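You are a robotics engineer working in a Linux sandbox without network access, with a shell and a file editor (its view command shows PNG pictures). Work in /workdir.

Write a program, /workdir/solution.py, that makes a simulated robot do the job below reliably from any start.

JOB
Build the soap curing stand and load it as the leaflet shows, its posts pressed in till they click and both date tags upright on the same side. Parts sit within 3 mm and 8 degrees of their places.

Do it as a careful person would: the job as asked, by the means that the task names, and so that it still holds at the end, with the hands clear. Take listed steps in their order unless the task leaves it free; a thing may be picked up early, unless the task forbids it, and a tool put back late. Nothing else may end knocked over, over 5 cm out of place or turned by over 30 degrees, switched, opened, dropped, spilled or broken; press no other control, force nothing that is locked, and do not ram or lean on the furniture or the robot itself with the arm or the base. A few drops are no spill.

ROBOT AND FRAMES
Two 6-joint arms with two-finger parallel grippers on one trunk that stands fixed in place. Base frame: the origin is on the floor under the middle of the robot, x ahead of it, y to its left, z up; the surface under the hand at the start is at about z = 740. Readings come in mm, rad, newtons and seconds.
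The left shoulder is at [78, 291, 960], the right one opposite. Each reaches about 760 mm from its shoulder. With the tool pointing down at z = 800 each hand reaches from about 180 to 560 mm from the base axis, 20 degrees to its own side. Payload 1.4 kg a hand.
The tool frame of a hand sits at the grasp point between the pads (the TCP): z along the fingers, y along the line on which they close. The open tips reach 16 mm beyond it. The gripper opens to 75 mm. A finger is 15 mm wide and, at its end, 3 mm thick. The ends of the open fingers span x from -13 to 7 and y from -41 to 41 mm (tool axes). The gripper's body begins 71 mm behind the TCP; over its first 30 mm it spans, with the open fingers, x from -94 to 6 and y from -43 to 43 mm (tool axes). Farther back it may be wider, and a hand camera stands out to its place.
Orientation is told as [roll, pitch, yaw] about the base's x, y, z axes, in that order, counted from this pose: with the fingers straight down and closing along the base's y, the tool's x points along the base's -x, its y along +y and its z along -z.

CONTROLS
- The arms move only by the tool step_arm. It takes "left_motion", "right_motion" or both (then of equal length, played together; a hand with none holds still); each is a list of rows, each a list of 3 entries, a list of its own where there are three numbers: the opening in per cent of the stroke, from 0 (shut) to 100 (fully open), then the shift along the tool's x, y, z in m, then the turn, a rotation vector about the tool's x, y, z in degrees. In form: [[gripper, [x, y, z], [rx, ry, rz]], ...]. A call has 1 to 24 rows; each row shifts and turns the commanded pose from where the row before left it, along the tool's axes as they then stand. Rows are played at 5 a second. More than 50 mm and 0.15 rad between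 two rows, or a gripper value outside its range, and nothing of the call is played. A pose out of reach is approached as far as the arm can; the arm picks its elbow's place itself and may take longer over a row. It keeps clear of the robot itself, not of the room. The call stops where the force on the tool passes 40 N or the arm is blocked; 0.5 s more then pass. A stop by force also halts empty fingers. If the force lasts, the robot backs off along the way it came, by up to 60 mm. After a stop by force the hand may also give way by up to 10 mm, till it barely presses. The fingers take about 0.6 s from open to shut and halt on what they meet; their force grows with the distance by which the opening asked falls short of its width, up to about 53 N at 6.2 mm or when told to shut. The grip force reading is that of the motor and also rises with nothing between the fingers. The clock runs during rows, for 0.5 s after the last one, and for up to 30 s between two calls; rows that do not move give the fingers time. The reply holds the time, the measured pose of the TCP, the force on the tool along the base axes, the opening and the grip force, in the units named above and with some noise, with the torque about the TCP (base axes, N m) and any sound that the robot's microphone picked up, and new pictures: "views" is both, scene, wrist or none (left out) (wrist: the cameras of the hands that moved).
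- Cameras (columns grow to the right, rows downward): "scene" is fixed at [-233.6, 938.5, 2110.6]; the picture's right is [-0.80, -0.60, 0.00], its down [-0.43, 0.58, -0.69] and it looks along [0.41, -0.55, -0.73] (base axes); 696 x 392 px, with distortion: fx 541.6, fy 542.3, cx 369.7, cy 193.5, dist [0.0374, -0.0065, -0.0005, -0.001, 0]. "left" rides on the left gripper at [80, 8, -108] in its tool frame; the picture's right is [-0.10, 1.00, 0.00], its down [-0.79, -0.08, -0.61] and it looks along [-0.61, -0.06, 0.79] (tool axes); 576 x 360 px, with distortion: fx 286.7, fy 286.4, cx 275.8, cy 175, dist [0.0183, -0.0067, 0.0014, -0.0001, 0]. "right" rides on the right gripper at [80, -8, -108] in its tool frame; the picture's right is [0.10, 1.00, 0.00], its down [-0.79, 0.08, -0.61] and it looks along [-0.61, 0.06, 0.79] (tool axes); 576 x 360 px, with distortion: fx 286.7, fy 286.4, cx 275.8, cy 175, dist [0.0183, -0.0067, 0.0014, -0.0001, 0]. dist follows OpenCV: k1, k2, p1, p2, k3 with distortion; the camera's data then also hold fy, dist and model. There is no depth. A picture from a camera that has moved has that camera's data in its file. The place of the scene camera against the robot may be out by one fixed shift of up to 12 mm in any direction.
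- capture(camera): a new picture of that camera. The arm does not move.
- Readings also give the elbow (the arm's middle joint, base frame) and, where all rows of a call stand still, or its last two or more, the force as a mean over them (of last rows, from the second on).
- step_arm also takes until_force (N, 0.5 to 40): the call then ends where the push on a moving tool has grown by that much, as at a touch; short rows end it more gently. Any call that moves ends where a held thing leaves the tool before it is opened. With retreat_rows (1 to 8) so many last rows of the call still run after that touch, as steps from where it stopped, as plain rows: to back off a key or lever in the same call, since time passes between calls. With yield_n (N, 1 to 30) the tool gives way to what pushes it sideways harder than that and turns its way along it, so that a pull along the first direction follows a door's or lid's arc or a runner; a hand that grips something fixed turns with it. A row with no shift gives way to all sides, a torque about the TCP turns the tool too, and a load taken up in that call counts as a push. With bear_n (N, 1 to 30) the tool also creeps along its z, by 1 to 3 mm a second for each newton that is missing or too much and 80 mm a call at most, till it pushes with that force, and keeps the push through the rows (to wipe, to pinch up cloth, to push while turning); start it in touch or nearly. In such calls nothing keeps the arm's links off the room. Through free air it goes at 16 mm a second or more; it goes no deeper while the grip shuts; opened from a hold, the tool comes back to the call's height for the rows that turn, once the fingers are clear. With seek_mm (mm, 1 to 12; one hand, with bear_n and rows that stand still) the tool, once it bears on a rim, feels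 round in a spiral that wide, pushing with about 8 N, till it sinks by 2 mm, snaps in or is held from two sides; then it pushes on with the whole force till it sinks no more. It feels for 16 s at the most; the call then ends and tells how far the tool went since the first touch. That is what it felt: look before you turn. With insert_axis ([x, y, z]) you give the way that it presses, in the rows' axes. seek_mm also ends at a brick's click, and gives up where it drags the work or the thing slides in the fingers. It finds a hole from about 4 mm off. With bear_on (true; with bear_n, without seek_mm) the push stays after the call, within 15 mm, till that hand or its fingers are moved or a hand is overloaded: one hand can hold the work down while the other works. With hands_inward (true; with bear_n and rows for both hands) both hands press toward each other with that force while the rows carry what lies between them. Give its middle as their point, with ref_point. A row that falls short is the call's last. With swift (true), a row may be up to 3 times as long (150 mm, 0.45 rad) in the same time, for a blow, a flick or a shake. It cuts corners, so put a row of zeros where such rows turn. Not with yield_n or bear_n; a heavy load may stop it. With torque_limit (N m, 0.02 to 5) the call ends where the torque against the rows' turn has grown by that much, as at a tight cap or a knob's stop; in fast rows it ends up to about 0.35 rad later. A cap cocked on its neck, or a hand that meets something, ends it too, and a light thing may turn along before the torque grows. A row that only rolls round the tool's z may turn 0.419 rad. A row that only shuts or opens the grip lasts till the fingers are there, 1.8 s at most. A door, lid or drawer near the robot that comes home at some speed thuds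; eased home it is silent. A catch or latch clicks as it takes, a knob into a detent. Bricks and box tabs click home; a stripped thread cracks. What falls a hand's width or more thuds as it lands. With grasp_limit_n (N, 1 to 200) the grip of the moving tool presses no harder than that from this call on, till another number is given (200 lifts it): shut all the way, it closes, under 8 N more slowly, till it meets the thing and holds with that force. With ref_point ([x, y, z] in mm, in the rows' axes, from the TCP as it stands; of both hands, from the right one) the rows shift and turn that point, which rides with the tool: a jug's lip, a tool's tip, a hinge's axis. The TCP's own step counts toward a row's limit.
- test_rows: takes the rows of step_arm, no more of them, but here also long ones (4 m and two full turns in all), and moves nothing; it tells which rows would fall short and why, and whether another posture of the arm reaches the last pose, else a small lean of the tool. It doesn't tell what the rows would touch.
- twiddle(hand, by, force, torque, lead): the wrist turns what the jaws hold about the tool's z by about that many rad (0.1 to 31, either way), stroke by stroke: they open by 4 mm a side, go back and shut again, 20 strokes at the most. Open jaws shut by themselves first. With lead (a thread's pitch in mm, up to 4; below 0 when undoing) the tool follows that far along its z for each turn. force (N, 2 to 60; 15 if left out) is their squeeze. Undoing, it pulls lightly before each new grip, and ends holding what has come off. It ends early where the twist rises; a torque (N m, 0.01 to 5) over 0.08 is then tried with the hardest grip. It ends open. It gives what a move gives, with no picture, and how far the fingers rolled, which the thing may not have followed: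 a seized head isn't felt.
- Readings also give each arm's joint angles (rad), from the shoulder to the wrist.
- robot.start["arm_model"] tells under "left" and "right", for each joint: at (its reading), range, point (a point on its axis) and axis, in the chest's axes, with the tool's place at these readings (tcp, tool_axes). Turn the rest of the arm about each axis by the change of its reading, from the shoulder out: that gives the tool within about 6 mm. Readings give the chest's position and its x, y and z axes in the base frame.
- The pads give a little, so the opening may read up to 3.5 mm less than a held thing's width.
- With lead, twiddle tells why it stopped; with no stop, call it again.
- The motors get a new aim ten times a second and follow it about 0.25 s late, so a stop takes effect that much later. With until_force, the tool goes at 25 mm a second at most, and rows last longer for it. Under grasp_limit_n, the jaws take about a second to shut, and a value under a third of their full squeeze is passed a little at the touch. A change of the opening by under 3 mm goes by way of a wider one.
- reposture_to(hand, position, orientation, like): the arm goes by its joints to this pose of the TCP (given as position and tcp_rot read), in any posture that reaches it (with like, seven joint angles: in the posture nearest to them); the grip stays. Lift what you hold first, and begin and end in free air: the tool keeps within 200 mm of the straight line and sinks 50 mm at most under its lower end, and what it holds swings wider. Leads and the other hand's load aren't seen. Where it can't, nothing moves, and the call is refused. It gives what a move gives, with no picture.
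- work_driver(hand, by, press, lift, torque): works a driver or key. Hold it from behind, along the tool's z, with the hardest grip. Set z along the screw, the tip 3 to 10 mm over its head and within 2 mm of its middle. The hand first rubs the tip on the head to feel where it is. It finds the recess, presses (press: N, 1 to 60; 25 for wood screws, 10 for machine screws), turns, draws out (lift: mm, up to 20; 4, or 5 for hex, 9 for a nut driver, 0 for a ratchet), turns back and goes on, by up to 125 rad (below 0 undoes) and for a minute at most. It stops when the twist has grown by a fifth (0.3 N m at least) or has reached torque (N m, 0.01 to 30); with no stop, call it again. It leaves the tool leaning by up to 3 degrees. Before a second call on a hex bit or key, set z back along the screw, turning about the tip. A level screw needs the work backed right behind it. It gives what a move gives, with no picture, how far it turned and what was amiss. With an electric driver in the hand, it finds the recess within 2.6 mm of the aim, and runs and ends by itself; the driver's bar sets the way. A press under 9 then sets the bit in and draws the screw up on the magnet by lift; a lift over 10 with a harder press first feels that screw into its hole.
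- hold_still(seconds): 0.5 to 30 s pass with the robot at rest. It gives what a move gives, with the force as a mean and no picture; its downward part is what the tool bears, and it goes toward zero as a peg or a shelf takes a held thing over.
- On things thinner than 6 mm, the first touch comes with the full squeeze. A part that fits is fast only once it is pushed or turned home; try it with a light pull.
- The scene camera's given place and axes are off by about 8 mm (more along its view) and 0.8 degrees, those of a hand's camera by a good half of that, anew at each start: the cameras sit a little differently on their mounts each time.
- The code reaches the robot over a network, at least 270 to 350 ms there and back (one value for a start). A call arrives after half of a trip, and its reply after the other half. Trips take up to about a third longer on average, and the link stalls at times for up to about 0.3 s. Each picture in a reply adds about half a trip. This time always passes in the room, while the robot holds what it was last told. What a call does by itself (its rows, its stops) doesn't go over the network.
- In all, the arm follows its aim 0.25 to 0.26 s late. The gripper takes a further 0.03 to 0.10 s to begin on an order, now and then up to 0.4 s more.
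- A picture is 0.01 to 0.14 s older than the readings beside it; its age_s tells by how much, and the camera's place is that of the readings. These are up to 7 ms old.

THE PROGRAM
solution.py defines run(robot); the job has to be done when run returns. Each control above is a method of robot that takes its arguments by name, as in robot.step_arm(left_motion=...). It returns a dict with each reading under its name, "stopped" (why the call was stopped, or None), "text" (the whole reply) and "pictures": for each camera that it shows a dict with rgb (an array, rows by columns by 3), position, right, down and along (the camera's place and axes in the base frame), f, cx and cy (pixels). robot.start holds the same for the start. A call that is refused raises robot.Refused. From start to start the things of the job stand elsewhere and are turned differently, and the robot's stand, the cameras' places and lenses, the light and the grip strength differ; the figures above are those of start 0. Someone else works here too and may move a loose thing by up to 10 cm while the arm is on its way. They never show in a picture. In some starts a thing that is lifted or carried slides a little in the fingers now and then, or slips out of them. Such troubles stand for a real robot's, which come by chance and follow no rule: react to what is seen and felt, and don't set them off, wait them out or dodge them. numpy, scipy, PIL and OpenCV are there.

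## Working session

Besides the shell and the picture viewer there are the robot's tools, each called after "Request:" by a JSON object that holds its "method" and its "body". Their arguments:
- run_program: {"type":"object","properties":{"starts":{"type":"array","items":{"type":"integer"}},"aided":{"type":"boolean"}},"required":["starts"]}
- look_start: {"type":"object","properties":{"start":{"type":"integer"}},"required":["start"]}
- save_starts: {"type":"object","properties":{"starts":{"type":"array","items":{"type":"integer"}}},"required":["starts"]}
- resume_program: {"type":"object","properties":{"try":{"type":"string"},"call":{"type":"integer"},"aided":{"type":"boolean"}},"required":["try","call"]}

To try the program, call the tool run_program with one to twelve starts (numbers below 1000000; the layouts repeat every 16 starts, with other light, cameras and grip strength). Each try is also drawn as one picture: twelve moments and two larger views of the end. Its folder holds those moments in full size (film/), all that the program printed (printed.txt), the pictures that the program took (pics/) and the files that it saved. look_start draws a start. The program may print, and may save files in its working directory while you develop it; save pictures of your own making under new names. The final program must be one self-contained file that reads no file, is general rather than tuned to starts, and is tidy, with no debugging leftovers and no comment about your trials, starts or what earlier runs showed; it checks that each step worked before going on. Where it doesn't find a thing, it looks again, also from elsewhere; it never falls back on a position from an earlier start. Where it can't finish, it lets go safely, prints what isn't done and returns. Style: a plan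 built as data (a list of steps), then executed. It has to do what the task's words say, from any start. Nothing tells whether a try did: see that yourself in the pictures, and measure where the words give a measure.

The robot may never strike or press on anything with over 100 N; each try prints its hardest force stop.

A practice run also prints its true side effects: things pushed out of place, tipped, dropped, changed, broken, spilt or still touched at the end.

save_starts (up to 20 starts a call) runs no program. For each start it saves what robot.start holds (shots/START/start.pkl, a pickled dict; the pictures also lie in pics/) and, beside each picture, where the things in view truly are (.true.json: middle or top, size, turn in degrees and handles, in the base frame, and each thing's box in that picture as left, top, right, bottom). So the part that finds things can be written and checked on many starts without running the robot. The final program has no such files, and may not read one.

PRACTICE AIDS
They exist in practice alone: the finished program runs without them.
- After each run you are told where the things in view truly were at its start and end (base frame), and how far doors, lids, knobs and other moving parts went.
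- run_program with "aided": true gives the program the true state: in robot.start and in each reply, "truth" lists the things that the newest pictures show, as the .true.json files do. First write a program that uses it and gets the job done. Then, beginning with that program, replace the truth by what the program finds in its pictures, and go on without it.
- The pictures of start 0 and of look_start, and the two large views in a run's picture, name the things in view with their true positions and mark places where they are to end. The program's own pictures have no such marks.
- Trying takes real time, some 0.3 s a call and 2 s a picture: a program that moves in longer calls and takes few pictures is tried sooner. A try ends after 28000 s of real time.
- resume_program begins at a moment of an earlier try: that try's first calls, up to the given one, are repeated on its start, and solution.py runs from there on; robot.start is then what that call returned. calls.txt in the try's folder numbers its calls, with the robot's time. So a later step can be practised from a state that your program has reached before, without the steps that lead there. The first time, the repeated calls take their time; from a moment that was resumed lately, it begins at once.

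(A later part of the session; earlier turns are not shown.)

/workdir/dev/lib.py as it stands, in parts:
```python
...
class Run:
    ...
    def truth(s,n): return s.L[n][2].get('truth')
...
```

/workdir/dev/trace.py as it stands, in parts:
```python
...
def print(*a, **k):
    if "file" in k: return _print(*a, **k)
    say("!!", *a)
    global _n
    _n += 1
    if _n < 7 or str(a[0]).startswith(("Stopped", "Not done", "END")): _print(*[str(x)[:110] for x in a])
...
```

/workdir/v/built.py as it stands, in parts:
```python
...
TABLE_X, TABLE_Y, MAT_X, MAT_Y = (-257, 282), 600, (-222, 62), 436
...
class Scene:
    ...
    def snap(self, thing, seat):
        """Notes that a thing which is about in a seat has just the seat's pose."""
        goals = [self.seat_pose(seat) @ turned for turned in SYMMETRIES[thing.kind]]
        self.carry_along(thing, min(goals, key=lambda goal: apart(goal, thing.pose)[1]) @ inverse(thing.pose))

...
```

Request:
{"method": "run_program", "body": {"starts": [147,163,179,129,132,137,138,148], "aided": true}}

```text
start 147: the program ran to its end; ended at 1313 s after 576 calls; force stops 0; side effects: none; picture: runs/034_start147/film.png
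truly, at the start (base frame, mm): curing stand base middle [552.0, -77.0, 761.0], turned 89.0 degrees; upper deck middle [420.0, -119.0, 775.0], turned -92.0 degrees; fresh charcoal soap middle [377.0, -385.0, 771.0], turned -3.0 degrees; fresh clay soap middle [552.0, 233.0, 771.0], turned 72.0 degrees; fresh charcoal soap middle [567.0, -501.0, 771.0], turned 104.0 degrees; fresh clay soap middle [436.0, 225.0, 771.0], turned -90.0 degrees; fresh charcoal soap middle [411.0, 379.0, 769.0], turned 40.0 degrees; fresh clay soap middle [296.0, -281.0, 765.0], turned -178.0 degrees; fresh rose soap middle [432.0, 161.0, 771.0], turned 22.0 degrees; fresh honey soap middle [397.0, -475.0, 771.0], turned 80.0 degrees; fresh rose soap middle [463.0, 292.0, 771.0], turned -33.0 degrees; fresh honey soap middle [463.0, -403.0, 771.0], turned 28.0 degrees; fresh rose soap middle [575.0, 433.0, 765.0], turned -141.0 degrees; fresh honey soap middle [616.0, -321.0, 769.0], turned -69.0 degrees; blue date tag middle [348.0, -422.0, 766.0], turned -90.0 degrees; orange date tag middle [348.0, -332.0, 766.0], turned -90.0 degrees
truly, at the end (base frame, mm): curing stand base middle [552.0, -77.0, 761.0], turned 89.0 degrees; upper deck middle [552.0, -78.0, 875.0], turned 89.0 degrees; fresh charcoal soap middle [549.0, -199.0, 789.0], turned -91.0 degrees; fresh clay soap middle [552.0, -41.0, 789.0], turned 89.0 degrees; fresh charcoal soap middle [553.0, -113.0, 789.0], turned 89.0 degrees; fresh clay soap middle [555.0, 43.0, 789.0], turned -91.0 degrees; fresh charcoal soap middle [553.0, 2.0, 789.0], turned 89.0 degrees; fresh clay soap middle [550.0, -154.0, 789.0], turned -91.0 degrees; fresh rose soap middle [552.0, -114.0, 879.0], turned 89.0 degrees; fresh honey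 soap middle [552.0, -41.0, 879.0], turned 89.0 degrees; fresh rose soap middle [550.0, -198.0, 879.0], turned -91.0 degrees; fresh honey soap middle [550.0, -155.0, 879.0], turned 89.0 degrees; fresh rose soap middle [706.0, 566.0, 751.0], turned -51.0 degrees; fresh honey soap middle [556.0, 44.0, 879.0], turned -91.0 degrees; blue date tag middle [586.0, -77.0, 784.0], turned 89.0 degrees; orange date tag middle [348.0, -332.0, 766.0], turned -90.0 degrees
Trying again: the rose soap slipped out of the fingers
Stopped: not found: rose soap
Not done: stand the upper soaps in the deck; put the orange tag into the deck
END calls 576 cpu 157 troubles 3 seated 17

start 163: the program ran to its end; ended at 950 s after 436 calls; force stops 0; side effects: none; picture: runs/034_start163/film.png
truly, at the start (base frame, mm): curing stand base middle [552.0, -77.0, 761.0], turned 89.0 degrees; upper deck middle [420.0, -119.0, 775.0], turned -92.0 degrees; fresh charcoal soap middle [377.0, -385.0, 771.0], turned -3.0 degrees; fresh clay soap middle [552.0, 233.0, 771.0], turned 72.0 degrees; fresh charcoal soap middle [568.0, -501.0, 771.0], turned 104.0 degrees; fresh clay soap middle [436.0, 225.0, 771.0], turned -90.0 degrees; fresh charcoal soap middle [411.0, 379.0, 769.0], turned 40.0 degrees; fresh clay soap middle [296.0, -281.0, 765.0], turned -178.0 degrees; fresh rose soap middle [432.0, 161.0, 771.0], turned 22.0 degrees; fresh honey soap middle [397.0, -475.0, 771.0], turned 80.0 degrees; fresh rose soap middle [463.0, 292.0, 771.0], turned -33.0 degrees; fresh honey soap middle [463.0, -403.0, 771.0], turned 28.0 degrees; fresh rose soap middle [575.0, 434.0, 765.0], turned -141.0 degrees; fresh honey soap middle [616.0, -321.0, 769.0], turned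 -69.0 degrees; blue date tag middle [348.0, -422.0, 766.0], turned -90.0 degrees; orange date tag middle [348.0, -332.0, 766.0], turned -90.0 degrees
truly, at the end (base frame, mm): curing stand base middle [553.0, -77.0, 761.0], turned 89.0 degrees; upper deck middle [552.0, -77.0, 875.0], turned 89.0 degrees; fresh charcoal soap middle [551.0, -198.0, 789.0], turned -91.0 degrees; fresh clay soap middle [555.0, 45.0, 789.0], turned 89.0 degrees; fresh charcoal soap middle [551.0, -114.0, 789.0], turned 89.0 degrees; fresh clay soap middle [554.0, -40.0, 789.0], turned -91.0 degrees; fresh charcoal soap middle [554.0, 2.0, 789.0], turned 89.0 degrees; fresh clay soap middle [551.0, -154.0, 789.0], turned -91.0 degrees; fresh rose soap middle [552.0, -113.0, 879.0], turned 90.0 degrees; fresh honey soap middle [552.0, -40.0, 879.0], turned 89.0 degrees; fresh rose soap middle [552.0, -198.0, 879.0], turned -91.0 degrees; fresh honey soap middle [551.0, -154.0, 879.0], turned 89.0 degrees; fresh rose soap middle [554.0, 3.0, 879.0], turned -91.0 degrees; fresh honey soap middle [554.0, 43.0, 879.0], turned -91.0 degrees; orange date tag middle [588.0, -78.0, 874.0], turned 89.0 degrees; corner post middle [522.0, 86.0, 806.0], turned 9.0 degrees
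END calls 436 cpu 107 troubles 0 seated 19

start 179: the program ran to its end; ended at 1077 s after 482 calls; force stops 0; side effects: none; picture: runs/034_start179/film.png
truly, at the start (base frame, mm): curing stand base middle [552.0, -77.0, 761.0], turned 89.0 degrees; upper deck middle [420.0, -119.0, 775.0], turned -92.0 degrees; fresh charcoal soap middle [377.0, -385.0, 771.0], turned -3.0 degrees; fresh clay soap middle [552.0, 233.0, 771.0], turned 72.0 degrees; fresh charcoal soap middle [567.0, -501.0, 771.0], turned 104.0 degrees; fresh clay soap middle [436.0, 225.0, 771.0], turned -90.0 degrees; fresh charcoal soap middle [411.0, 379.0, 769.0], turned 40.0 degrees; fresh clay soap middle [296.0, -281.0, 765.0], turned -178.0 degrees; fresh rose soap middle [432.0, 161.0, 771.0], turned 22.0 degrees; fresh honey soap middle [397.0, -475.0, 771.0], turned 80.0 degrees; fresh rose soap middle [463.0, 292.0, 771.0], turned -33.0 degrees; fresh honey soap middle [463.0, -403.0, 771.0], turned 28.0 degrees; fresh rose soap middle [575.0, 433.0, 765.0], turned -141.0 degrees; fresh honey soap middle [616.0, -321.0, 769.0], turned -69.0 degrees; blue date tag middle [348.0, -422.0, 766.0], turned -90.0 degrees; orange date tag middle [348.0, -332.0, 766.0], turned -90.0 degrees
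truly, at the end (base frame, mm): curing stand base middle [552.0, -77.0, 761.0], turned 89.0 degrees; upper deck middle [552.0, -77.0, 875.0], turned 89.0 degrees; fresh charcoal soap middle [551.0, -197.0, 789.0], turned -91.0 degrees; fresh clay soap middle [554.0, -42.0, 789.0], turned 89.0 degrees; fresh charcoal soap middle [552.0, -114.0, 789.0], turned 89.0 degrees; fresh clay soap middle [555.0, 43.0, 789.0], turned -91.0 degrees; fresh charcoal soap middle [554.0, 2.0, 789.0], turned 89.0 degrees; fresh clay soap middle [550.0, -155.0, 789.0], turned -91.0 degrees; fresh rose soap middle [552.0, -114.0, 879.0], turned 90.0 degrees; fresh honey soap middle [552.0, -41.0, 879.0], turned 89.0 degrees; fresh rose soap middle [551.0, -199.0, 879.0], turned -91.0 degrees; fresh honey soap middle [551.0, -155.0, 879.0], turned 90.0 degrees; fresh rose soap middle [553.0, 1.0, 879.0], turned -92.0 degrees; fresh honey soap middle [553.0, 44.0, 879.0], turned -91.0 degrees; orange date tag middle [587.0, -79.0, 874.0], turned 89.0 degrees; corner post middle [589.0, 84.0, 806.0], turned -101.0 degrees
Trying again: the honey soap slipped out of the fingers
END calls 482 cpu 112 troubles 1 seated 19

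start 129: the program ran to its end; ended at 1031 s after 514 calls; force stops 0; side effects: none; picture: runs/034_start129/film.png
truly, at the start (base frame, mm): curing stand base middle [586.0, -22.0, 761.0], turned -90.0 degrees; upper deck middle [446.0, -22.0, 775.0], turned -90.0 degrees; fresh charcoal soap middle [562.0, -520.0, 765.0], turned 25.0 degrees; fresh clay soap middle [568.0, 389.0, 771.0], turned -37.0 degrees; fresh charcoal soap middle [737.0, -332.0, 765.0], turned 165.0 degrees; fresh clay soap middle [537.0, 275.0, 771.0], turned -14.0 degrees; fresh charcoal soap middle [351.0, 231.0, 765.0], turned 1.0 degrees; fresh clay soap middle [621.0, -434.0, 771.0], turned 0.0 degrees; fresh rose soap middle [614.0, 304.0, 771.0], turned -98.0 degrees; fresh honey soap middle [544.0, -393.0, 771.0], turned 152.0 degrees; fresh rose soap middle [465.0, 470.0, 765.0], turned -64.0 degrees; fresh honey soap middle [433.0, -431.0, 771.0], turned -76.0 degrees; fresh rose soap middle [455.0, 217.0, 771.0], turned -23.0 degrees; fresh honey soap middle [613.0, -253.0, 771.0], turned -161.0 degrees; blue date tag middle [398.0, -372.0, 766.0], turned -90.0 degrees; orange date tag middle [398.0, -282.0, 766.0], turned -90.0 degrees
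truly, at the end (base frame, mm): curing stand base middle [588.0, -22.0, 761.0], turned -90.0 degrees; upper deck middle [587.0, -22.0, 875.0], turned -90.0 degrees; fresh charcoal soap middle [588.0, 14.0, 789.0], turned 90.0 degrees; fresh clay soap middle [588.0, 56.0, 789.0], turned -90.0 degrees; fresh charcoal soap middle [588.0, -100.0, 789.0], turned -91.0 degrees; fresh clay soap middle [588.0, -59.0, 789.0], turned -90.0 degrees; fresh charcoal soap middle [586.0, 98.0, 789.0], turned -90.0 degrees; fresh clay soap middle [587.0, -142.0, 789.0], turned 91.0 degrees; fresh rose soap middle [587.0, 13.0, 879.0], turned -89.0 degrees; fresh honey soap middle [588.0, -144.0, 879.0], turned 90.0 degrees; fresh rose soap middle [587.0, 100.0, 879.0], turned -90.0 degrees; fresh honey soap middle [587.0, -58.0, 879.0], turned -89.0 degrees; fresh rose soap middle [587.0, -100.0, 879.0], turned -89.0 degrees; fresh honey soap middle [588.0, 57.0, 879.0], turned 90.0 degrees; blue date tag middle [550.0, -21.0, 784.0], turned 90.0 degrees; orange date tag middle [549.0, -22.0, 874.0], turned -90.0 degrees
Trying again: the charcoal soap was not gripped well
Trying again: the charcoal soap is not seen in its place
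Trying again: the rose soap slipped out of the fingers
END calls 514 cpu 106 troubles 3 seated 19

start 132: the program ran to its end; ended at 966 s after 463 calls; force stops 0; side effects: none; picture: runs/034_start132/film.png
truly, at the start (base frame, mm): curing stand base middle [586.0, -122.0, 761.0], turned -90.0 degrees; upper deck middle [446.0, -122.0, 775.0], turned -90.0 degrees; fresh charcoal soap middle [408.0, -569.0, 765.0], turned -90.0 degrees; fresh clay soap middle [534.0, 156.0, 771.0], turned -60.0 degrees; fresh charcoal soap middle [486.0, -357.0, 771.0], turned -90.0 degrees; fresh clay soap middle [465.0, 393.0, 765.0], turned 15.0 degrees; fresh charcoal soap middle [718.0, 162.0, 765.0], turned 14.0 degrees; fresh clay soap middle [469.0, -411.0, 771.0], turned -123.0 degrees; fresh rose soap middle [588.0, 332.0, 769.0], turned 3.0 degrees; fresh honey soap middle [555.0, -510.0, 771.0], turned 176.0 degrees; fresh rose soap middle [616.0, 135.0, 771.0], turned 29.0 degrees; fresh honey soap middle [635.0, -477.0, 771.0], turned -42.0 degrees; fresh rose soap middle [540.0, 348.0, 765.0], turned -31.0 degrees; fresh honey soap middle [634.0, -404.0, 771.0], turned -97.0 degrees; blue date tag middle [398.0, -472.0, 766.0], turned -90.0 degrees; orange date tag middle [398.0, -382.0, 766.0], turned -90.0 degrees
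truly, at the end (base frame, mm): curing stand base middle [587.0, -122.0, 761.0], turned -90.0 degrees; upper deck middle [588.0, -121.0, 875.0], turned -90.0 degrees; fresh charcoal soap middle [588.0, -86.0, 789.0], turned -90.0 degrees; fresh clay soap middle [588.0, -159.0, 789.0], turned -90.0 degrees; fresh charcoal soap middle [586.0, -201.0, 789.0], turned -90.0 degrees; fresh clay soap middle [587.0, -44.0, 789.0], turned -90.0 degrees; fresh charcoal soap middle [587.0, -2.0, 789.0], turned 90.0 degrees; fresh clay soap middle [587.0, -243.0, 789.0], turned -90.0 degrees; fresh rose soap middle [587.0, -200.0, 879.0], turned -90.0 degrees; fresh honey soap middle [588.0, -157.0, 879.0], turned -90.0 degrees; fresh rose soap middle [588.0, -1.0, 879.0], turned 90.0 degrees; fresh honey soap middle [588.0, -42.0, 879.0], turned -90.0 degrees; fresh rose soap middle [588.0, -85.0, 879.0], turned -90.0 degrees; fresh honey soap middle [588.0, -243.0, 879.0], turned -90.0 degrees; blue date tag middle [551.0, -122.0, 784.0], turned 90.0 degrees; orange date tag middle [550.0, -121.0, 874.0], turned 90.0 degrees
END calls 463 cpu 81 troubles 0 seated 19

start 137: the program ran to its end; ended at 1031 s after 488 calls; force stops 0; side effects: none; picture: runs/034_start137/film.png
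truly, at the start (base frame, mm): curing stand base middle [586.0, -72.0, 761.0], turned -90.0 degrees; upper deck middle [436.0, -94.0, 775.0], turned 95.0 degrees; fresh charcoal soap middle [503.0, -311.0, 771.0], turned -87.0 degrees; fresh clay soap middle [530.0, 352.0, 771.0], turned 7.0 degrees; fresh charcoal soap middle [400.0, -538.0, 751.0], turned -80.0 degrees; fresh clay soap middle [592.0, 152.0, 771.0], turned 86.0 degrees; fresh charcoal soap middle [668.0, 338.0, 769.0], turned -58.0 degrees; fresh clay soap middle [687.0, -484.0, 751.0], turned 9.0 degrees; fresh rose soap middle [434.0, 450.0, 765.0], turned -72.0 degrees; fresh honey soap middle [527.0, -370.0, 771.0], turned -120.0 degrees; fresh rose soap middle [603.0, 241.0, 771.0], turned -17.0 degrees; fresh honey soap middle [497.0, -511.0, 770.0], turned 28.0 degrees; fresh rose soap middle [482.0, 200.0, 771.0], turned 132.0 degrees; fresh honey soap middle [662.0, -370.0, 769.0], turned 107.0 degrees; blue date tag middle [398.0, -422.0, 766.0], turned -90.0 degrees; orange date tag middle [398.0, -332.0, 766.0], turned -90.0 degrees
truly, at the end (base frame, mm): curing stand base middle [586.0, -72.0, 761.0], turned -90.0 degrees; upper deck middle [587.0, -71.0, 875.0], turned -90.0 degrees; fresh charcoal soap middle [586.0, -151.0, 789.0], turned -90.0 degrees; fresh clay soap middle [588.0, 6.0, 789.0], turned 90.0 degrees; fresh charcoal soap middle [587.0, -37.0, 789.0], turned -90.0 degrees; fresh clay soap middle [586.0, -193.0, 789.0], turned 92.0 degrees; fresh charcoal soap middle [588.0, 48.0, 789.0], turned -90.0 degrees; fresh clay soap middle [588.0, -107.0, 789.0], turned -90.0 degrees; fresh rose soap middle [588.0, 50.0, 879.0], turned -90.0 degrees; fresh honey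 soap middle [587.0, -192.0, 879.0], turned -89.0 degrees; fresh rose soap middle [588.0, -35.0, 879.0], turned -90.0 degrees; fresh honey soap middle [587.0, -108.0, 879.0], turned 90.0 degrees; fresh rose soap middle [588.0, -149.0, 879.0], turned 90.0 degrees; fresh honey soap middle [586.0, 7.0, 879.0], turned 91.0 degrees; blue date tag middle [550.0, -72.0, 784.0], turned 90.0 degrees; orange date tag middle [549.0, -71.0, 874.0], turned 90.0 degrees
END calls 488 cpu 103 troubles 0 seated 19

start 138: the program ran to its end; ended at 1040 s after 470 calls; force stops 0; side effects: none; picture: runs/034_start138/film.png
truly, at the start (base frame, mm): curing stand base middle [586.0, -22.0, 761.0], turned -90.0 degrees; upper deck middle [446.0, -22.0, 775.0], turned -90.0 degrees; fresh charcoal soap middle [513.0, -320.0, 771.0], turned 2.0 degrees; fresh clay soap middle [548.0, 345.0, 771.0], turned -1.0 degrees; fresh charcoal soap middle [552.0, -418.0, 771.0], turned -85.0 degrees; fresh clay soap middle [475.0, 343.0, 771.0], turned 139.0 degrees; fresh charcoal soap middle [613.0, 373.0, 771.0], turned 94.0 degrees; fresh clay soap middle [443.0, -287.0, 771.0], turned 174.0 degrees; fresh rose soap middle [472.0, 437.0, 768.0], turned 14.0 degrees; fresh honey soap middle [734.0, -312.0, 765.0], turned 68.0 degrees; fresh rose soap middle [625.0, 214.0, 771.0], turned -46.0 degrees; fresh honey soap middle [456.0, -517.0, 765.0], turned 43.0 degrees; fresh rose soap middle [486.0, 213.0, 771.0], turned -90.0 degrees; fresh honey soap middle [661.0, -427.0, 765.0], turned -7.0 degrees; blue date tag middle [398.0, -372.0, 766.0], turned -90.0 degrees; orange date tag middle [398.0, -282.0, 766.0], turned -90.0 degrees
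truly, at the end (base frame, mm): curing stand base middle [586.0, -22.0, 761.0], turned -90.0 degrees; upper deck middle [587.0, -21.0, 875.0], turned -90.0 degrees; fresh charcoal soap middle [585.0, 15.0, 789.0], turned 91.0 degrees; fresh clay soap middle [587.0, -58.0, 789.0], turned -90.0 degrees; fresh charcoal soap middle [585.0, -100.0, 789.0], turned -91.0 degrees; fresh clay soap middle [587.0, 56.0, 789.0], turned 91.0 degrees; fresh charcoal soap middle [586.0, 98.0, 789.0], turned 90.0 degrees; fresh clay soap middle [586.0, -142.0, 789.0], turned -90.0 degrees; fresh rose soap middle [586.0, 99.0, 879.0], turned -90.0 degrees; fresh honey soap middle [586.0, 58.0, 879.0], turned 91.0 degrees; fresh rose soap middle [588.0, -100.0, 879.0], turned -90.0 degrees; fresh honey soap middle [587.0, -56.0, 879.0], turned 91.0 degrees; fresh rose soap middle [586.0, 15.0, 879.0], turned -90.0 degrees; fresh honey soap middle [588.0, -141.0, 879.0], turned 91.0 degrees; blue date tag middle [549.0, -21.0, 784.0], turned 90.0 degrees; orange date tag middle [549.0, -20.0, 874.0], turned -90.0 degrees
Trying again: the charcoal soap slipped out of the fingers
END calls 470 cpu 95 troubles 1 seated 19

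start 148: the program ran to its end; ended at 944 s after 462 calls; force stops 0; side effects: none; picture: runs/034_start148/film.png
truly, at the start (base frame, mm): curing stand base middle [586.0, -122.0, 761.0], turned -90.0 degrees; upper deck middle [446.0, -122.0, 775.0], turned -90.0 degrees; fresh charcoal soap middle [408.0, -569.0, 765.0], turned -90.0 degrees; fresh clay soap middle [534.0, 156.0, 771.0], turned -60.0 degrees; fresh charcoal soap middle [486.0, -357.0, 771.0], turned -90.0 degrees; fresh clay soap middle [465.0, 393.0, 765.0], turned 15.0 degrees; fresh charcoal soap middle [718.0, 162.0, 765.0], turned 14.0 degrees; fresh clay soap middle [469.0, -411.0, 771.0], turned -123.0 degrees; fresh rose soap middle [588.0, 332.0, 769.0], turned 3.0 degrees; fresh honey soap middle [555.0, -510.0, 771.0], turned 176.0 degrees; fresh rose soap middle [616.0, 135.0, 771.0], turned 29.0 degrees; fresh honey soap middle [635.0, -477.0, 771.0], turned -42.0 degrees; fresh rose soap middle [540.0, 348.0, 765.0], turned -31.0 degrees; fresh honey soap middle [634.0, -404.0, 771.0], turned -97.0 degrees; blue date tag middle [398.0, -472.0, 766.0], turned -90.0 degrees; orange date tag middle [398.0, -382.0, 766.0], turned -90.0 degrees
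truly, at the end (base frame, mm): curing stand base middle [586.0, -122.0, 761.0], turned -90.0 degrees; upper deck middle [585.0, -121.0, 875.0], turned -90.0 degrees; fresh charcoal soap middle [585.0, -87.0, 789.0], turned -90.0 degrees; fresh clay soap middle [587.0, -157.0, 789.0], turned -89.0 degrees; fresh charcoal soap middle [585.0, -201.0, 789.0], turned -90.0 degrees; fresh clay soap middle [587.0, -44.0, 789.0], turned -90.0 degrees; fresh charcoal soap middle [586.0, -1.0, 789.0], turned 91.0 degrees; fresh clay soap middle [585.0, -243.0, 789.0], turned -90.0 degrees; fresh rose soap middle [584.0, -200.0, 879.0], turned -90.0 degrees; fresh honey soap middle [584.0, -157.0, 879.0], turned -89.0 degrees; fresh rose soap middle [584.0, -2.0, 879.0], turned 90.0 degrees; fresh honey soap middle [585.0, -43.0, 879.0], turned -90.0 degrees; fresh rose soap middle [585.0, -85.0, 879.0], turned -91.0 degrees; fresh honey soap middle [585.0, -243.0, 879.0], turned -90.0 degrees; blue date tag middle [550.0, -122.0, 784.0], turned 90.0 degrees; orange date tag middle [547.0, -121.0, 874.0], turned 90.0 degrees
END calls 462 cpu 79 troubles 0 seated 19
```

```bash
cd /workdir && grep -n "Trying\|MOVE rose\|Stopped" runs/034_start147/log.txt | cut -c1-170; n=$(grep -n "slipped out" runs/034_start147/log.txt | head -1 | cut -d: -f1); sed -n "$((n-22)),\$p" runs/034_start147/log.txt | cut -c1-150 | grep -v "^   #.* [lr] n[0-9][0-9]* " | head -120; cd dev; timeout 100 python - <<'E'
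from ld import *
R=Run('034_start147');last=None
for n in range(330,len(R.L)):
    for u in R.truth(n) or []:
        if 'rose' in u['name'] and u['centre'][1]>100 and u['centre']!=last: print(n,u['centre'],u['tilt'],u['yaw'],end=' | ');last=u['centre']
T,_,tab=R.snap(len(R.L)-1);print(tab.origin,TABLE_X,TABLE_Y,MAT_X,MAT_Y)
E
```

```text
524:MOVE rose soap [463.4 292.7 771.2] right w22 lean 52>52 askew 0 cost 2.0 SEAT [ 547.8 -198.9  879. ]
552:MOVE rose soap [431.5 160.9 771.5] left w22 lean 52>52 askew 0 cost 2.0 SEAT [ 550.  -113.9  879. ]
582:MOVE rose soap [575.8 434.6 764.9] left w22 lean 29>29 askew 0 cost 2.9 SEAT [552.9   0.7 879. ]
593:!! Trying again: the rose soap slipped out of the fingers
844:!! Stopped: not found: rose soap
  sunk to 2 [-0.7  0.6  4.1 -0.2 -0.1 -0.1]
  sunk to -3 [-0.2 -0.2  1.2 -0.4 -0.3 -0.2]
   #374 picture left
  load [ 1.  -0.3 -0.5 -0.1  0.1 -0.1] share 0.71 n33 rel [ 1.5 -0.6  0.6 -0.4 -0.1 -0.2]
  tray [-0.5  1.5 -1.6  0.3  0.1  0. ]
  HOME rose soap 0.5 
   #377 picture left
  tray [-1.8  0.6 -0.9  0.2  0.1 -0.1]
MOVE rose soap [575.8 434.6 764.9] left w22 lean 29>29 askew 0 cost 2.9 SEAT [552.9   0.7 879. ]
   #381 picture left
  confirm rose soap [-1.7  0.9 -0.4 -0.1  0.4 -0. ] share 0.67 n73
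!! Trying again: the rose soap slipped out of the fingers
  MISLAY rose soap [ 520.9  411.  1053.9]
   #388 picture left
   #390 picture left
   #392 picture left
  STOCK []
  FOUND [] lost ['rose soap']
   #394 picture left
   #396 picture left
   #398 picture left
  STOCK []
  FOUND [] lost ['rose soap']
   #400 picture left
   #402 picture left
   #404 picture left
  STOCK []
  FOUND [] lost ['rose soap']
   #406 picture left
   #408 picture left
   #410 picture left
  STOCK [('deck', 'S'), ('honey ', 'S'), ('honey ', 'S')]
  FOUND [] lost ['rose soap']
   #412 picture left
   #414 picture left
   #416 picture left
  STOCK [('deck', 'S'), ('honey ', 'S'), ('honey ', 'S')]
  FOUND [] lost ['rose soap']
   #418 picture left
   #420 picture left
   #423 picture right
  STOCK [('deck', 'S'), ('honey ', 'S'), ('honey ', 'S'), ('honey ', 'S'), ('rose s', 'S'), ('rose s', 'S')]
  FOUND [] lost ['rose soap']
   #425 picture right
   #427 picture right
   #429 picture right
  STOCK [('base', 0), ('deck', 'S'), ('honey ', 'S'), ('honey ', 'S'), ('honey ', 'S'), ('rose s', 'S'), ('rose s', 'S')]
  FOUND [] lost ['rose soap']
   #431 picture right
   #433 picture right
   #435 picture right
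  STOCK [('deck', 'S'), ('honey ', 'S'), ('honey ', 'S'), ('rose s', 'S'), ('rose s', 'S')]
  FOUND [] lost ['rose soap']
   #437 picture right
   #440 picture right
   #442 picture right
  STOCK [('deck', 'S'), ('honey ', 'S'), ('rose s', 'S'), ('orange', 1)]
  FOUND [] lost ['rose soap']
   #444 picture right
   #446 picture right
   #448 picture right
  STOCK []
  FOUND [] lost ['rose soap']
   #450 picture right
   #452 picture right
   #454 picture right
  STOCK [('orange', 1)]
  FOUND [] lost ['rose soap']
   #457 picture left
   #459 picture left
   #461 picture left
  STOCK []
  FOUND [] lost ['rose soap']
   #464 picture left
   #466 picture left
   #468 picture left
  STOCK []
  FOUND [] lost ['rose soap']
   #471 picture left
   #473 picture left
   #475 picture left
  STOCK [('deck', 'S'), ('honey ', 'S')]
  FOUND [] lost ['rose soap']
   #477 picture left
   #479 picture left
   #481 picture left
  STOCK []
  FOUND [] lost ['rose soap']
   #483 picture left
   #485 picture left
   #487 picture left
  STOCK []
  FOUND [] lost ['rose soap']
   #489 picture left
   #491 picture left
   #493 picture left
  STOCK [('honey ', 'S')]
  FOUND [] lost ['rose soap']
   #495 picture left
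   #497 picture left
   #499 picture left
  STOCK []
  FOUND [] lost ['rose soap']
   #502 picture left
   #504 picture left
   #506 picture left
  STOCK [('base', 0), ('deck', 'S'), ('honey ', 'S'), ('honey ', 'S'), ('honey ', 'S'), ('rose s', 'S'), ('rose s', 'S')]
  FOUND [] lost ['rose soap']
   #509 picture left
   #511 picture left
   #513 picture left
  STOCK [('deck', 'S'), ('honey ', 'S'), ('honey ', 'S')]
  FOUND [] lost ['rose soap']
   #515 picture left
   #517 picture left
   #519 picture left
  STOCK [('deck', 'S'), ('honey ', 'S'), ('honey ', 'S'), ('honey ', 'S'), ('rose s', 'S')]
  FOUND [] lost ['rose soap']
   #521 picture left
   #523 picture left
330 [432.0, 161.0, 771.0] 0 22.0 | 330 [463.0, 292.0, 771.0] 0 -33.0 | 330 [575.0, 433.0, 765.0] 0 -141.0 | 331 [432.0, 161.0, 771.0] 0 22.0 | 331 [463.0, 292.0, 771.0] 0 -33.0 | 331 [575.0, 433.0, 765.0] 0 -141.0 | 332 [432.0, 161.0, 771.0] 0 22.0 | 332 [463.0, 292.0, 771.0] 0 -33.0 | 332 [575.0, 433.0, 765.0] 0 -141.0 | 333 [432.0, 161.0, 771.0] 0 22.0 | 333 [463.0, 292.0, 771.0] 0 -33.0 | 333 [575.0, 433.0, 765.0] 0 -141.0 | 334 [432.0, 161.0, 771.0] 0 22.0 | 334 [463.0, 292.0, 771.0] 0 -33.0 | 334 [575.0, 433.0, 765.0] 0 -141.0 | 335 [432.0, 161.0, 771.0] 0 22.0 | 335 [463.0, 292.0, 771.0] 0 -33.0 | 335 [575.0, 433.0, 765.0] 0 -141.0 | 336 [432.0, 161.0, 771.0] 0 22.0 | 336 [463.0, 292.0, 771.0] 0 -33.0 | 336 [575.0, 433.0, 765.0] 0 -141.0 | 337 [432.0, 161.0, 771.0] 0 22.0 | 337 [463.0, 292.0, 771.0] 0 -33.0 | 337 [575.0, 433.0, 765.0] 0 -141.0 | 338 [432.0, 161.0, 771.0] 0 22.0 | 338 [463.0, 292.0, 771.0] 0 -33.0 | 338 [575.0, 433.0, 765.0] 0 -141.0 | 339 [432.0, 161.0, 771.0] 0 22.0 | 339 [463.0, 292.0, 771.0] 0 -33.0 | 339 [575.0, 433.0, 765.0] 0 -141.0 | 340 [432.0, 161.0, 771.0] 0 22.0 | 340 [463.0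, 292.0, 771.0] 0 -33.0 | 340 [575.0, 433.0, 765.0] 0 -141.0 | 341 [432.0, 161.0, 771.0] 0 22.0 | 341 [463.0, 292.0, 771.0] 0 -33.0 | 341 [575.0, 433.0, 765.0] 0 -141.0 | 342 [432.0, 161.0, 771.0] 0 22.0 | 342 [463.0, 292.0, 771.0] 0 -33.0 | 342 [575.0, 433.0, 765.0] 0 -141.0 | 343 [432.0, 161.0, 771.0] 0 22.0 | 343 [463.0, 292.0, 771.0] 0 -33.0 | 343 [575.0, 433.0, 765.0] 0 -141.0 | 344 [432.0, 161.0, 771.0] 0 22.0 | 344 [463.0, 292.0, 771.0] 0 -33.0 | 344 [575.0, 433.0, 765.0] 0 -141.0 | 345 [432.0, 161.0, 771.0] 0 22.0 | 345 [463.0, 292.0, 771.0] 0 -33.0 | 345 [575.0, 433.0, 765.0] 0 -141.0 | 346 [432.0, 161.0, 771.0] 0 22.0 | 346 [460.0, 294.0, 772.0] 0 -33.0 | 346 [575.0, 433.0, 765.0] 0 -141.0 | 347 [432.0, 161.0, 771.0] 0 22.0 | 347 [460.0, 293.0, 792.0] 1 -33.0 | 347 [575.0, 433.0, 765.0] 0 -141.0 | 348 [432.0, 161.0, 771.0] 0 22.0 | 348 [575.0, 433.0, 765.0] 0 -141.0 | 349 [432.0, 161.0, 771.0] 0 22.0 | 349 [575.0, 433.0, 765.0] 0 -141.0 | 350 [432.0, 161.0, 771.0] 0 22.0 | 350 [575.0, 433.0, 765.0] 0 -141.0 | 351 [432.0, 161.0, 771.0] 0 22.0 | 351 [575.0, 433.0, 765.0] 0 -141.0 | 352 [432.0, 161.0, 771.0] 0 22.0 | 352 [575.0, 433.0, 765.0] 0 -141.0 | 353 [432.0, 161.0, 771.0] 0 22.0 | 353 [575.0, 433.0, 765.0] 0 -141.0 | 354 [432.0, 161.0, 771.0] 0 22.0 | 354 [575.0, 433.0, 765.0] 0 -141.0 | 355 [432.0, 161.0, 771.0] 0 22.0 | 355 [575.0, 433.0, 765.0] 0 -141.0 | 356 [432.0, 161.0, 771.0] 0 22.0 | 356 [575.0, 433.0, 765.0] 0 -141.0 | 357 [432.0, 161.0, 771.0] 0 22.0 | 357 [575.0, 433.0, 765.0] 0 -141.0 | 358 [432.0, 161.0, 771.0] 0 22.0 | 358 [575.0, 433.0, 765.0] 0 -141.0 | 359 [432.0, 161.0, 771.0] 0 22.0 | 359 [575.0, 433.0, 765.0] 0 -141.0 | 360 [432.0, 161.0, 771.0] 0 22.0 | 360 [575.0, 433.0, 765.0] 0 -141.0 | 361 [432.0, 161.0, 771.0] 0 22.0 | 361 [575.0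, 433.0, 765.0] 0 -141.0 | 362 [432.0, 161.0, 771.0] 0 22.0 | 362 [575.0, 433.0, 765.0] 0 -141.0 | 363 [431.0, 160.0, 771.0] 1 23.0 | 363 [575.0, 433.0, 765.0] 0 -141.0 | 364 [429.0, 160.0, 795.0] 1 23.0 | 364 [575.0, 433.0, 765.0] 0 -141.0 | 383 [577.0, 434.0, 766.0] 1 -141.0 | 384 [575.0, 433.0, 787.0] 0 -141.0 | 385 [706.0, 566.0, 751.0] 90 -51.0 | [534.89 -71.85 740.  ] (-257, 282) 600 (-222, 62) 436
```

```bash
cd /workdir && cat src/45_search.py | sed -n 1,237p
```

```text
# ------------------------------------------------------------- the table and what is on it
# Lengths on the table count from the place that is meant for the base.

TABLE_X, TABLE_Y, MAT_X, MAT_Y = (-257, 282), 600, (-222, 62), 436
SILL_Y, SILL_Z = 527, (200, 290)
LEAFLET_FOOT, LEAFLET_LEAN, LEAFLET_HALF = 82, 30, np.array([2.0, 210.0, 150.0])
# The table's colour, in the terms of COLOURS.
TABLE_TINT = (0.1, 0.125)
PLATFORM = (shift((35, 0, 860)), (120, 428, 30))


def best_shift(pictures, borders, direction, shifts):
    """The shift at which pictures get darker across borders, each given as points and a step."""
    light = np.vstack([points - step for points, step in borders]) + shifts[:, None, None] * direction
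    dark = np.vstack([points + step for points, step in borders]) + shifts[:, None, None] * direction
    total = np.zeros(len(shifts))
    for picture in pictures:
        pixels = picture.project(light), picture.project(dark)
        fall = np.log(picture.colours(pixels[0])[..., 2] + 6) - np.log(picture.colours(pixels[1])[..., 2] + 6)
        total += (fall.clip(-0.5, 0.5) * picture.sees(light, pixels[0]) * picture.sees(dark, pixels[1])).sum(1)
    return shifts[total.argmax()] * direction


class Table:
    """Where the table with its mat, the walls, the window sill and the leaflet are."""

    def __init__(self, pictures, base):
        def line(start, end):
            return self.origin + np.linspace(start, end, 20)

        self.origin = np.r_[base.position[:2], TABLE_Z]
        shifts = np.arange(-160, 161, 2.0)
        self.origin += best_shift(pictures, [(line((x, -450, 0), (x, 450, 0)), 4 * np.sign(x) * X)
                                             for x in TABLE_X], X, shifts)
        self.origin += best_shift(pictures, [(line((-200, y, z), (50, y, z)), 4 * side * Y) for y, z, side in
                                             ((-TABLE_Y, 0, -1), (-MAT_Y, 6, 1), (MAT_Y, 6, -1))], Y, shifts)
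        board = shift(self.origin + LEAFLET_FOOT * X) @ turn(Y, LEAFLET_LEAN) @ shift(LEAFLET_HALF[2] * Z)
        sides = [(carry(board, np.linspace((0, side, 0), (0, side, 0.9), 20) * LEAFLET_HALF), 5 * side * Y)
                 for side in (-1, 1)]
        board = shift(best_shift(pictures, sides, Y, shifts)) @ board
        self.leaflet = (board @ shift(40 * X), LEAFLET_HALF + (40, 3, 3))
        self.holders = []
        self.fixtures = [self.block(TABLE_X, (-900, 2000), (-60, -5)), self.block(MAT_X, (-MAT_Y, MAT_Y), (-50, 1)),
                         self.leaflet,
                         self.block((TABLE_X[1], 600), (-900, 2000), (0, 900)),
                         self.block((-900, 600), (-900, -TABLE_Y), (0, 900)),
                         self.block((-900, 600), (-900, -SILL_Y), SILL_Z),
                         self.block(TABLE_X, (TABLE_Y + 30, 2000), (0, 80)),
                         PLATFORM]

    def block(self, *ranges):
        ranges = np.array(ranges, float)
        return shift(self.origin + ranges.mean(1)), np.diff(ranges)[:, 0] / 2

    def inside(self, points, xs, half_width):
        """How far points lie inside a rectangle on the table."""
        x, y = np.moveaxis((points - self.origin)[..., :2], -1, 0)
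        return np.minimum(np.minimum(x - xs[0], xs[1] - x), half_width - abs(y))

    def ground(self, points):
        return np.where(self.inside(points, MAT_X, MAT_Y) > 0, MAT_Z, TABLE_Z)

    def grid(self, cell, height):
        return floor_plan(self.origin[:2] + (TABLE_X[0], -TABLE_Y), (540, 2 * TABLE_Y), cell, height).reshape(-1, 3)

    def white_balance(self, pictures):
        """The gains of red, green and blue that give the bare table its colour in one camera's pictures."""
        points, logs = self.grid(10, TABLE_Z), []
        bare = (self.inside(points, MAT_X, MAT_Y) < -25) & (self.inside(points, TABLE_X, TABLE_Y) > 25)
        points = points[bare & ((abs(points - self.leaflet[0][:3, 3])[:, 1] > 240) | (points[:, 0] < self.origin[0]))]
        for picture in pictures:
            pixels = picture.project(points)
            logs.append(np.log(picture.colours(pixels[None])[0] + 6)[picture.sees(points, pixels)])
        red, green, blue = np.vstack(logs).T
        return np.exp([TABLE_TINT[0] - np.median(red - green), 0, np.median(green - blue) - TABLE_TINT[1]])


# The ways in which a thing can rest: its turn, the height of its middle and the yaws that differ.
STANCES = {"soap": [(np.eye(4), 25, 180), (turn(X, 90), 11, 180), (turn(Y, 90), 35, 180)],
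           "tag": [(np.eye(4), 20, 180), (turn(Y, 90), 1.5, 90)],
           "post": [(np.eye(4), 56, 1), (turn(Y, 90), 9, 360)],
           "base": [(np.eye(4), 0, 180)], "deck": [(np.eye(4), 0, 180)]}
# The ways in which it can lean on something after a fall.
LEANING = {"soap": [(turn(X, 30), 27, 360), (turn(X, 60), 22, 360), (turn(Y, 30), 39, 360), (turn(Y, 60), 42, 360)],
           "tag": [(turn(Y, 30), 18, 360), (turn(Y, 60), 11, 360)],
           "post": [(turn(Y, tilt), 5 + 50 * abs(np.cos(np.radians(tilt))), 360) for tilt in (25, 50, 70, 110, 130, 155)]}
# The share of its edges by which a thing is surely known.
SURE = {"soap": 0.52, "tag": 0.44, "post": 0.42, "base": 0.4, "deck": 0.45}
CELL, POST_PITCH = np.array([5.0, 5.0, 10.0]), 52.0


class Search:
    """Finds things by the colours that several pictures agree on in a grid of space."""

    def __init__(self, pictures, table, centre, radius, top=850):
        self.pictures, self.table = pictures, table
        low = np.maximum(centre[:2] - radius, table.origin[:2] + (TABLE_X[0], -TABLE_Y))
        high = np.minimum(centre[:2] + radius, table.origin[:2] + (TABLE_X[1], TABLE_Y - 20))
        self.grid = np.moveaxis(np.mgrid[low[0]:high[0]:CELL[0], low[1]:high[1]:CELL[1],
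                                         TABLE_Z + 6:top:CELL[2]], 0, -1).astype(np.float32)
        self.votes = np.zeros((len(COLOURS),) + self.grid.shape[:3], np.float32)
        for picture in pictures:
            labels = picture.labels(self.grid)
            weight = np.minimum(1, (380 / norm(self.grid - picture.pose[:3, 3])) ** 3)
            for number, votes in enumerate(self.votes):
                votes += weight * (labels == number)

    def occupancy(self, colour, others):
        """How surely each cell outside the known things is filled with a colour."""
        own, grey = self.votes[list(COLOURS).index(colour)], self.votes[GREY]
        if colour == "wood":
            own = own + 0.7 * self.votes[list(COLOURS).index("orange")]
        filled = own / (own + 2 * grey + 0.4 * (self.votes.sum(0) - own - grey) + 0.2)
        some = filled > 0.05
        known = Obstacles(others, [self.table.leaflet] + self.table.holders)
        filled[some] *= known.gaps(self.grid[some], far=6.0) > 4
        return filled

    def guesses(self, filled, boxes, stances):
        """For each stance and yaw of a shape: its pose, its height, and the best score and layer by place."""
        corners = np.array(list(itertools.product((-1, 0, 1), repeat=3)))
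        inner = [centre + corners * np.maximum(half - 5, 0) for centre, half in boxes]
        outer = np.vstack([(points + corners * 14)[abs(corners).sum(1) % 3 > 0] for points in inner])
        reach = norm(outer).max()
        pad = np.ceil(reach / CELL).astype(int)
        padded = np.pad(filled, np.c_[pad, pad])

        def mean(points):
            cells = np.unique((points / CELL).round().astype(int), axis=0) + pad
            return sum(padded[x:, y:, z:][tuple(slice(n) for n in filled.shape)] for x, y, z in cells) / len(cells)

        for stance, height, yaws in stances:
            lift = self.grid[..., 2] - self.table.ground(self.grid) - height
            unlikely = np.clip((abs(lift) - 5) / 40, 0, 0.25) + 9 * (lift < -6)
            for yaw in range(0, yaws, 5 if reach > 80 else 15):
                pose = turn(Z, yaw) @ stance
                around = carry(pose, outer)
                score = mean(carry(pose, np.vstack(inner))) - 0.7 * mean(around[around[:, 2] > -height]) - unlikely
                yield pose, height, score.max(2), score.argmax(2)

    def find_posts(self, others):
        """The four posts that stand in a row, and the bar that holds them."""
        places = POST_PITCH * np.array([-1.5, -0.5, 0.5, 1.5])[:, None] * Y
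        boxes = [(place, SHAPES["post"].boxes[0][1]) for place in places]
        pose, height, score, _ = max(self.guesses(self.occupancy("wood", others), boxes, [(np.eye(4), 56, 180)]),
                                     key=lambda guess: guess[2].max())
        middle = self.grid[np.unravel_index(score.argmax(), score.shape)][0].astype(float)
        pose = shift(np.r_[middle[:2], MAT_Z + height]) @ pose
        posts = [Thing("post", "wood", shift(place)) for place in carry(pose, places)]
        for post in posts + posts:
            post.pose = refit(self.pictures, post, spread((4, 4, 0.5), 0.3), (7, 5, 3, 2), others + posts).pose
        row = posts[-1].position - posts[0].position
        bar = level(np.mean([post.position for post in posts], 0) - (height - 7) * Z, heading(row))
        return (posts, (bar, np.array([112.0, 20.0, 7.0]))) if score.max() > 0.3 else ([], None)

    def is_likely(self, thing, fit, others, fallen):
        """Whether the edges and the colour of a find agree with the pictures, and there is room for it."""
        core = carry(thing.pose, np.array(list(itertools.product((-0.55, 0, 0.55), repeat=3))) * thing.shape.boxes[0][1])
        sunk = -2 if thing.kind == "post" else 3
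        gaps = [Obstacles([other]).gaps(core).min() + sunk * (other.kind in TRAY_TOP) for other in others]
        if min(gaps + [Obstacles([], [PLATFORM]).gaps(core).min()]) < 0 or fit.samples < 60:
            return False
        if fallen and thing.kind in LEANING:
            return (share(fit) > SURE[thing.kind] and seen_twice(self.pictures, thing, others)
                    and filling(self.pictures, thing, others) > SURE[thing.kind] + 0.1)
        return share(fit) > 0.3

    def best_of(self, thing, starts, prior, others):
        """Moves a thing to the best of the fits from several starting poses, and returns that."""
        fits = []
        for thing.pose in starts:
            fits.append(refit(self.pictures, thing, prior, (9, 6, 4, 3, 2), others))
        for _ in range(2):
            thing.pose = max(fits, key=merit).pose
            fits.append(refit(self.pictures, thing, prior, (6, 4, 3, 2), others))
        thing.pose = max(fits, key=merit).pose
        return max(fits, key=merit)

    def find(self, kind, colour, count, others, fallen, hints=()):
        """Up to count things of a kind and colour that are not among the others.

        hints are lists of poses to try before those that the colours point to.
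        """
        stances, prior = STANCES[kind][:1 if kind == "tag" else None], spread((12, 12, 3), (5, 5, 20))
        if fallen and kind in LEANING:
            stances, prior = STANCES[kind] + LEANING[kind], spread((12, 12, 6), (12, 12, 20))
        guesses = self.guesses(self.occupancy(colour, others), SHAPES[kind].boxes[:1], stances)
        poses, heights, scores, layers = (np.array(part) for part in zip(*guesses))
        floor, found = self.grid[:, :, 0], []

        def peaks():
            for _ in range(count + 3):
                if scores.max() > 0.12:
                    distance = norm(floor - floor[np.unravel_index(scores.max(0).argmax(), floor.shape[:2])])
                    local = np.where(distance < 25, scores, -9).reshape(len(poses), -1)
                    scores[:, distance < 18] = -9
                    yield [start(k, local[k].argmax()) for k in np.argsort(-local.max(1))[:30 if fallen else 8]]

        def start(k, number):
            cell = np.unravel_index(number, floor.shape[:2])
            position = self.grid[cell][layers[k][cell]].astype(float)
            resting = self.table.ground(position) + heights[k]
            return shift(np.r_[position[:2], resting if position[2] < resting + 9 else position[2]]) @ poses[k]

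        for starts in itertools.chain(hints, peaks()):
            thing = Thing(kind, colour, None)
            fit = self.best_of(thing, starts, prior, others)
            if self.is_likely(thing, fit, others + [other for _, other in found], fallen):
                if kind in ("tag", "post") and thing.pose[2, 2] < 0.95:
                    thing.pose = (print_up if kind == "tag" else foot_down)(self.pictures, thing, others)
                found.append((fit, thing))
                scores[:, thing.covers(floor, 12)] = -9
            if sum(share(fit) > 0.6 for fit, _ in found) >= count:
                break
        return [thing for _, thing in sorted(found, key=lambda entry: -share(entry[0]))[:count]]


def print_up(pictures, tag, others):
    """A tag's pose, turned so that the print is in its upper half."""
    face, ink = np.moveaxis(np.mgrid[0:1, -17:18, -17:18], 0, -1)[0].astype(float), 0.1 * Z
    points = carry(tag.pose, face)
    for picture in pictures:
        pixels = picture.project(points)
        slant = abs(unit(picture.pose[:3, 3] - tag.position) @ tag.pose[:3, 0])
        if slant > 0.4 and picture.sees(points, pixels).all() and not behind(picture, points[::17, ::17].reshape(-1, 3), others).any():
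            light = np.log(picture.colours(pixels).sum(-1) + 18)
            strokes = cv2.morphologyEx(light, cv2.MORPH_BLACKHAT, np.ones((7, 7), np.uint8))
            ink = ink + (strokes[..., None] * face).sum((0, 1))
    return tag.pose @ max((turn(X, angle) for angle in (0, 90, 180, 270)), key=lambda turned: turned[:3, 2] @ ink)


def foot_down(pictures, post, others):
    """A post's pose, turned so that its blunt and its pointed peg are where the pictures show them."""
    fits = [fit_edges(pictures, post, post.pose @ turn(X, angle), spread(3, 3), (3, 2, 2), others) for angle in (0, 180)]
    return max(fits, key=merit).pose
```

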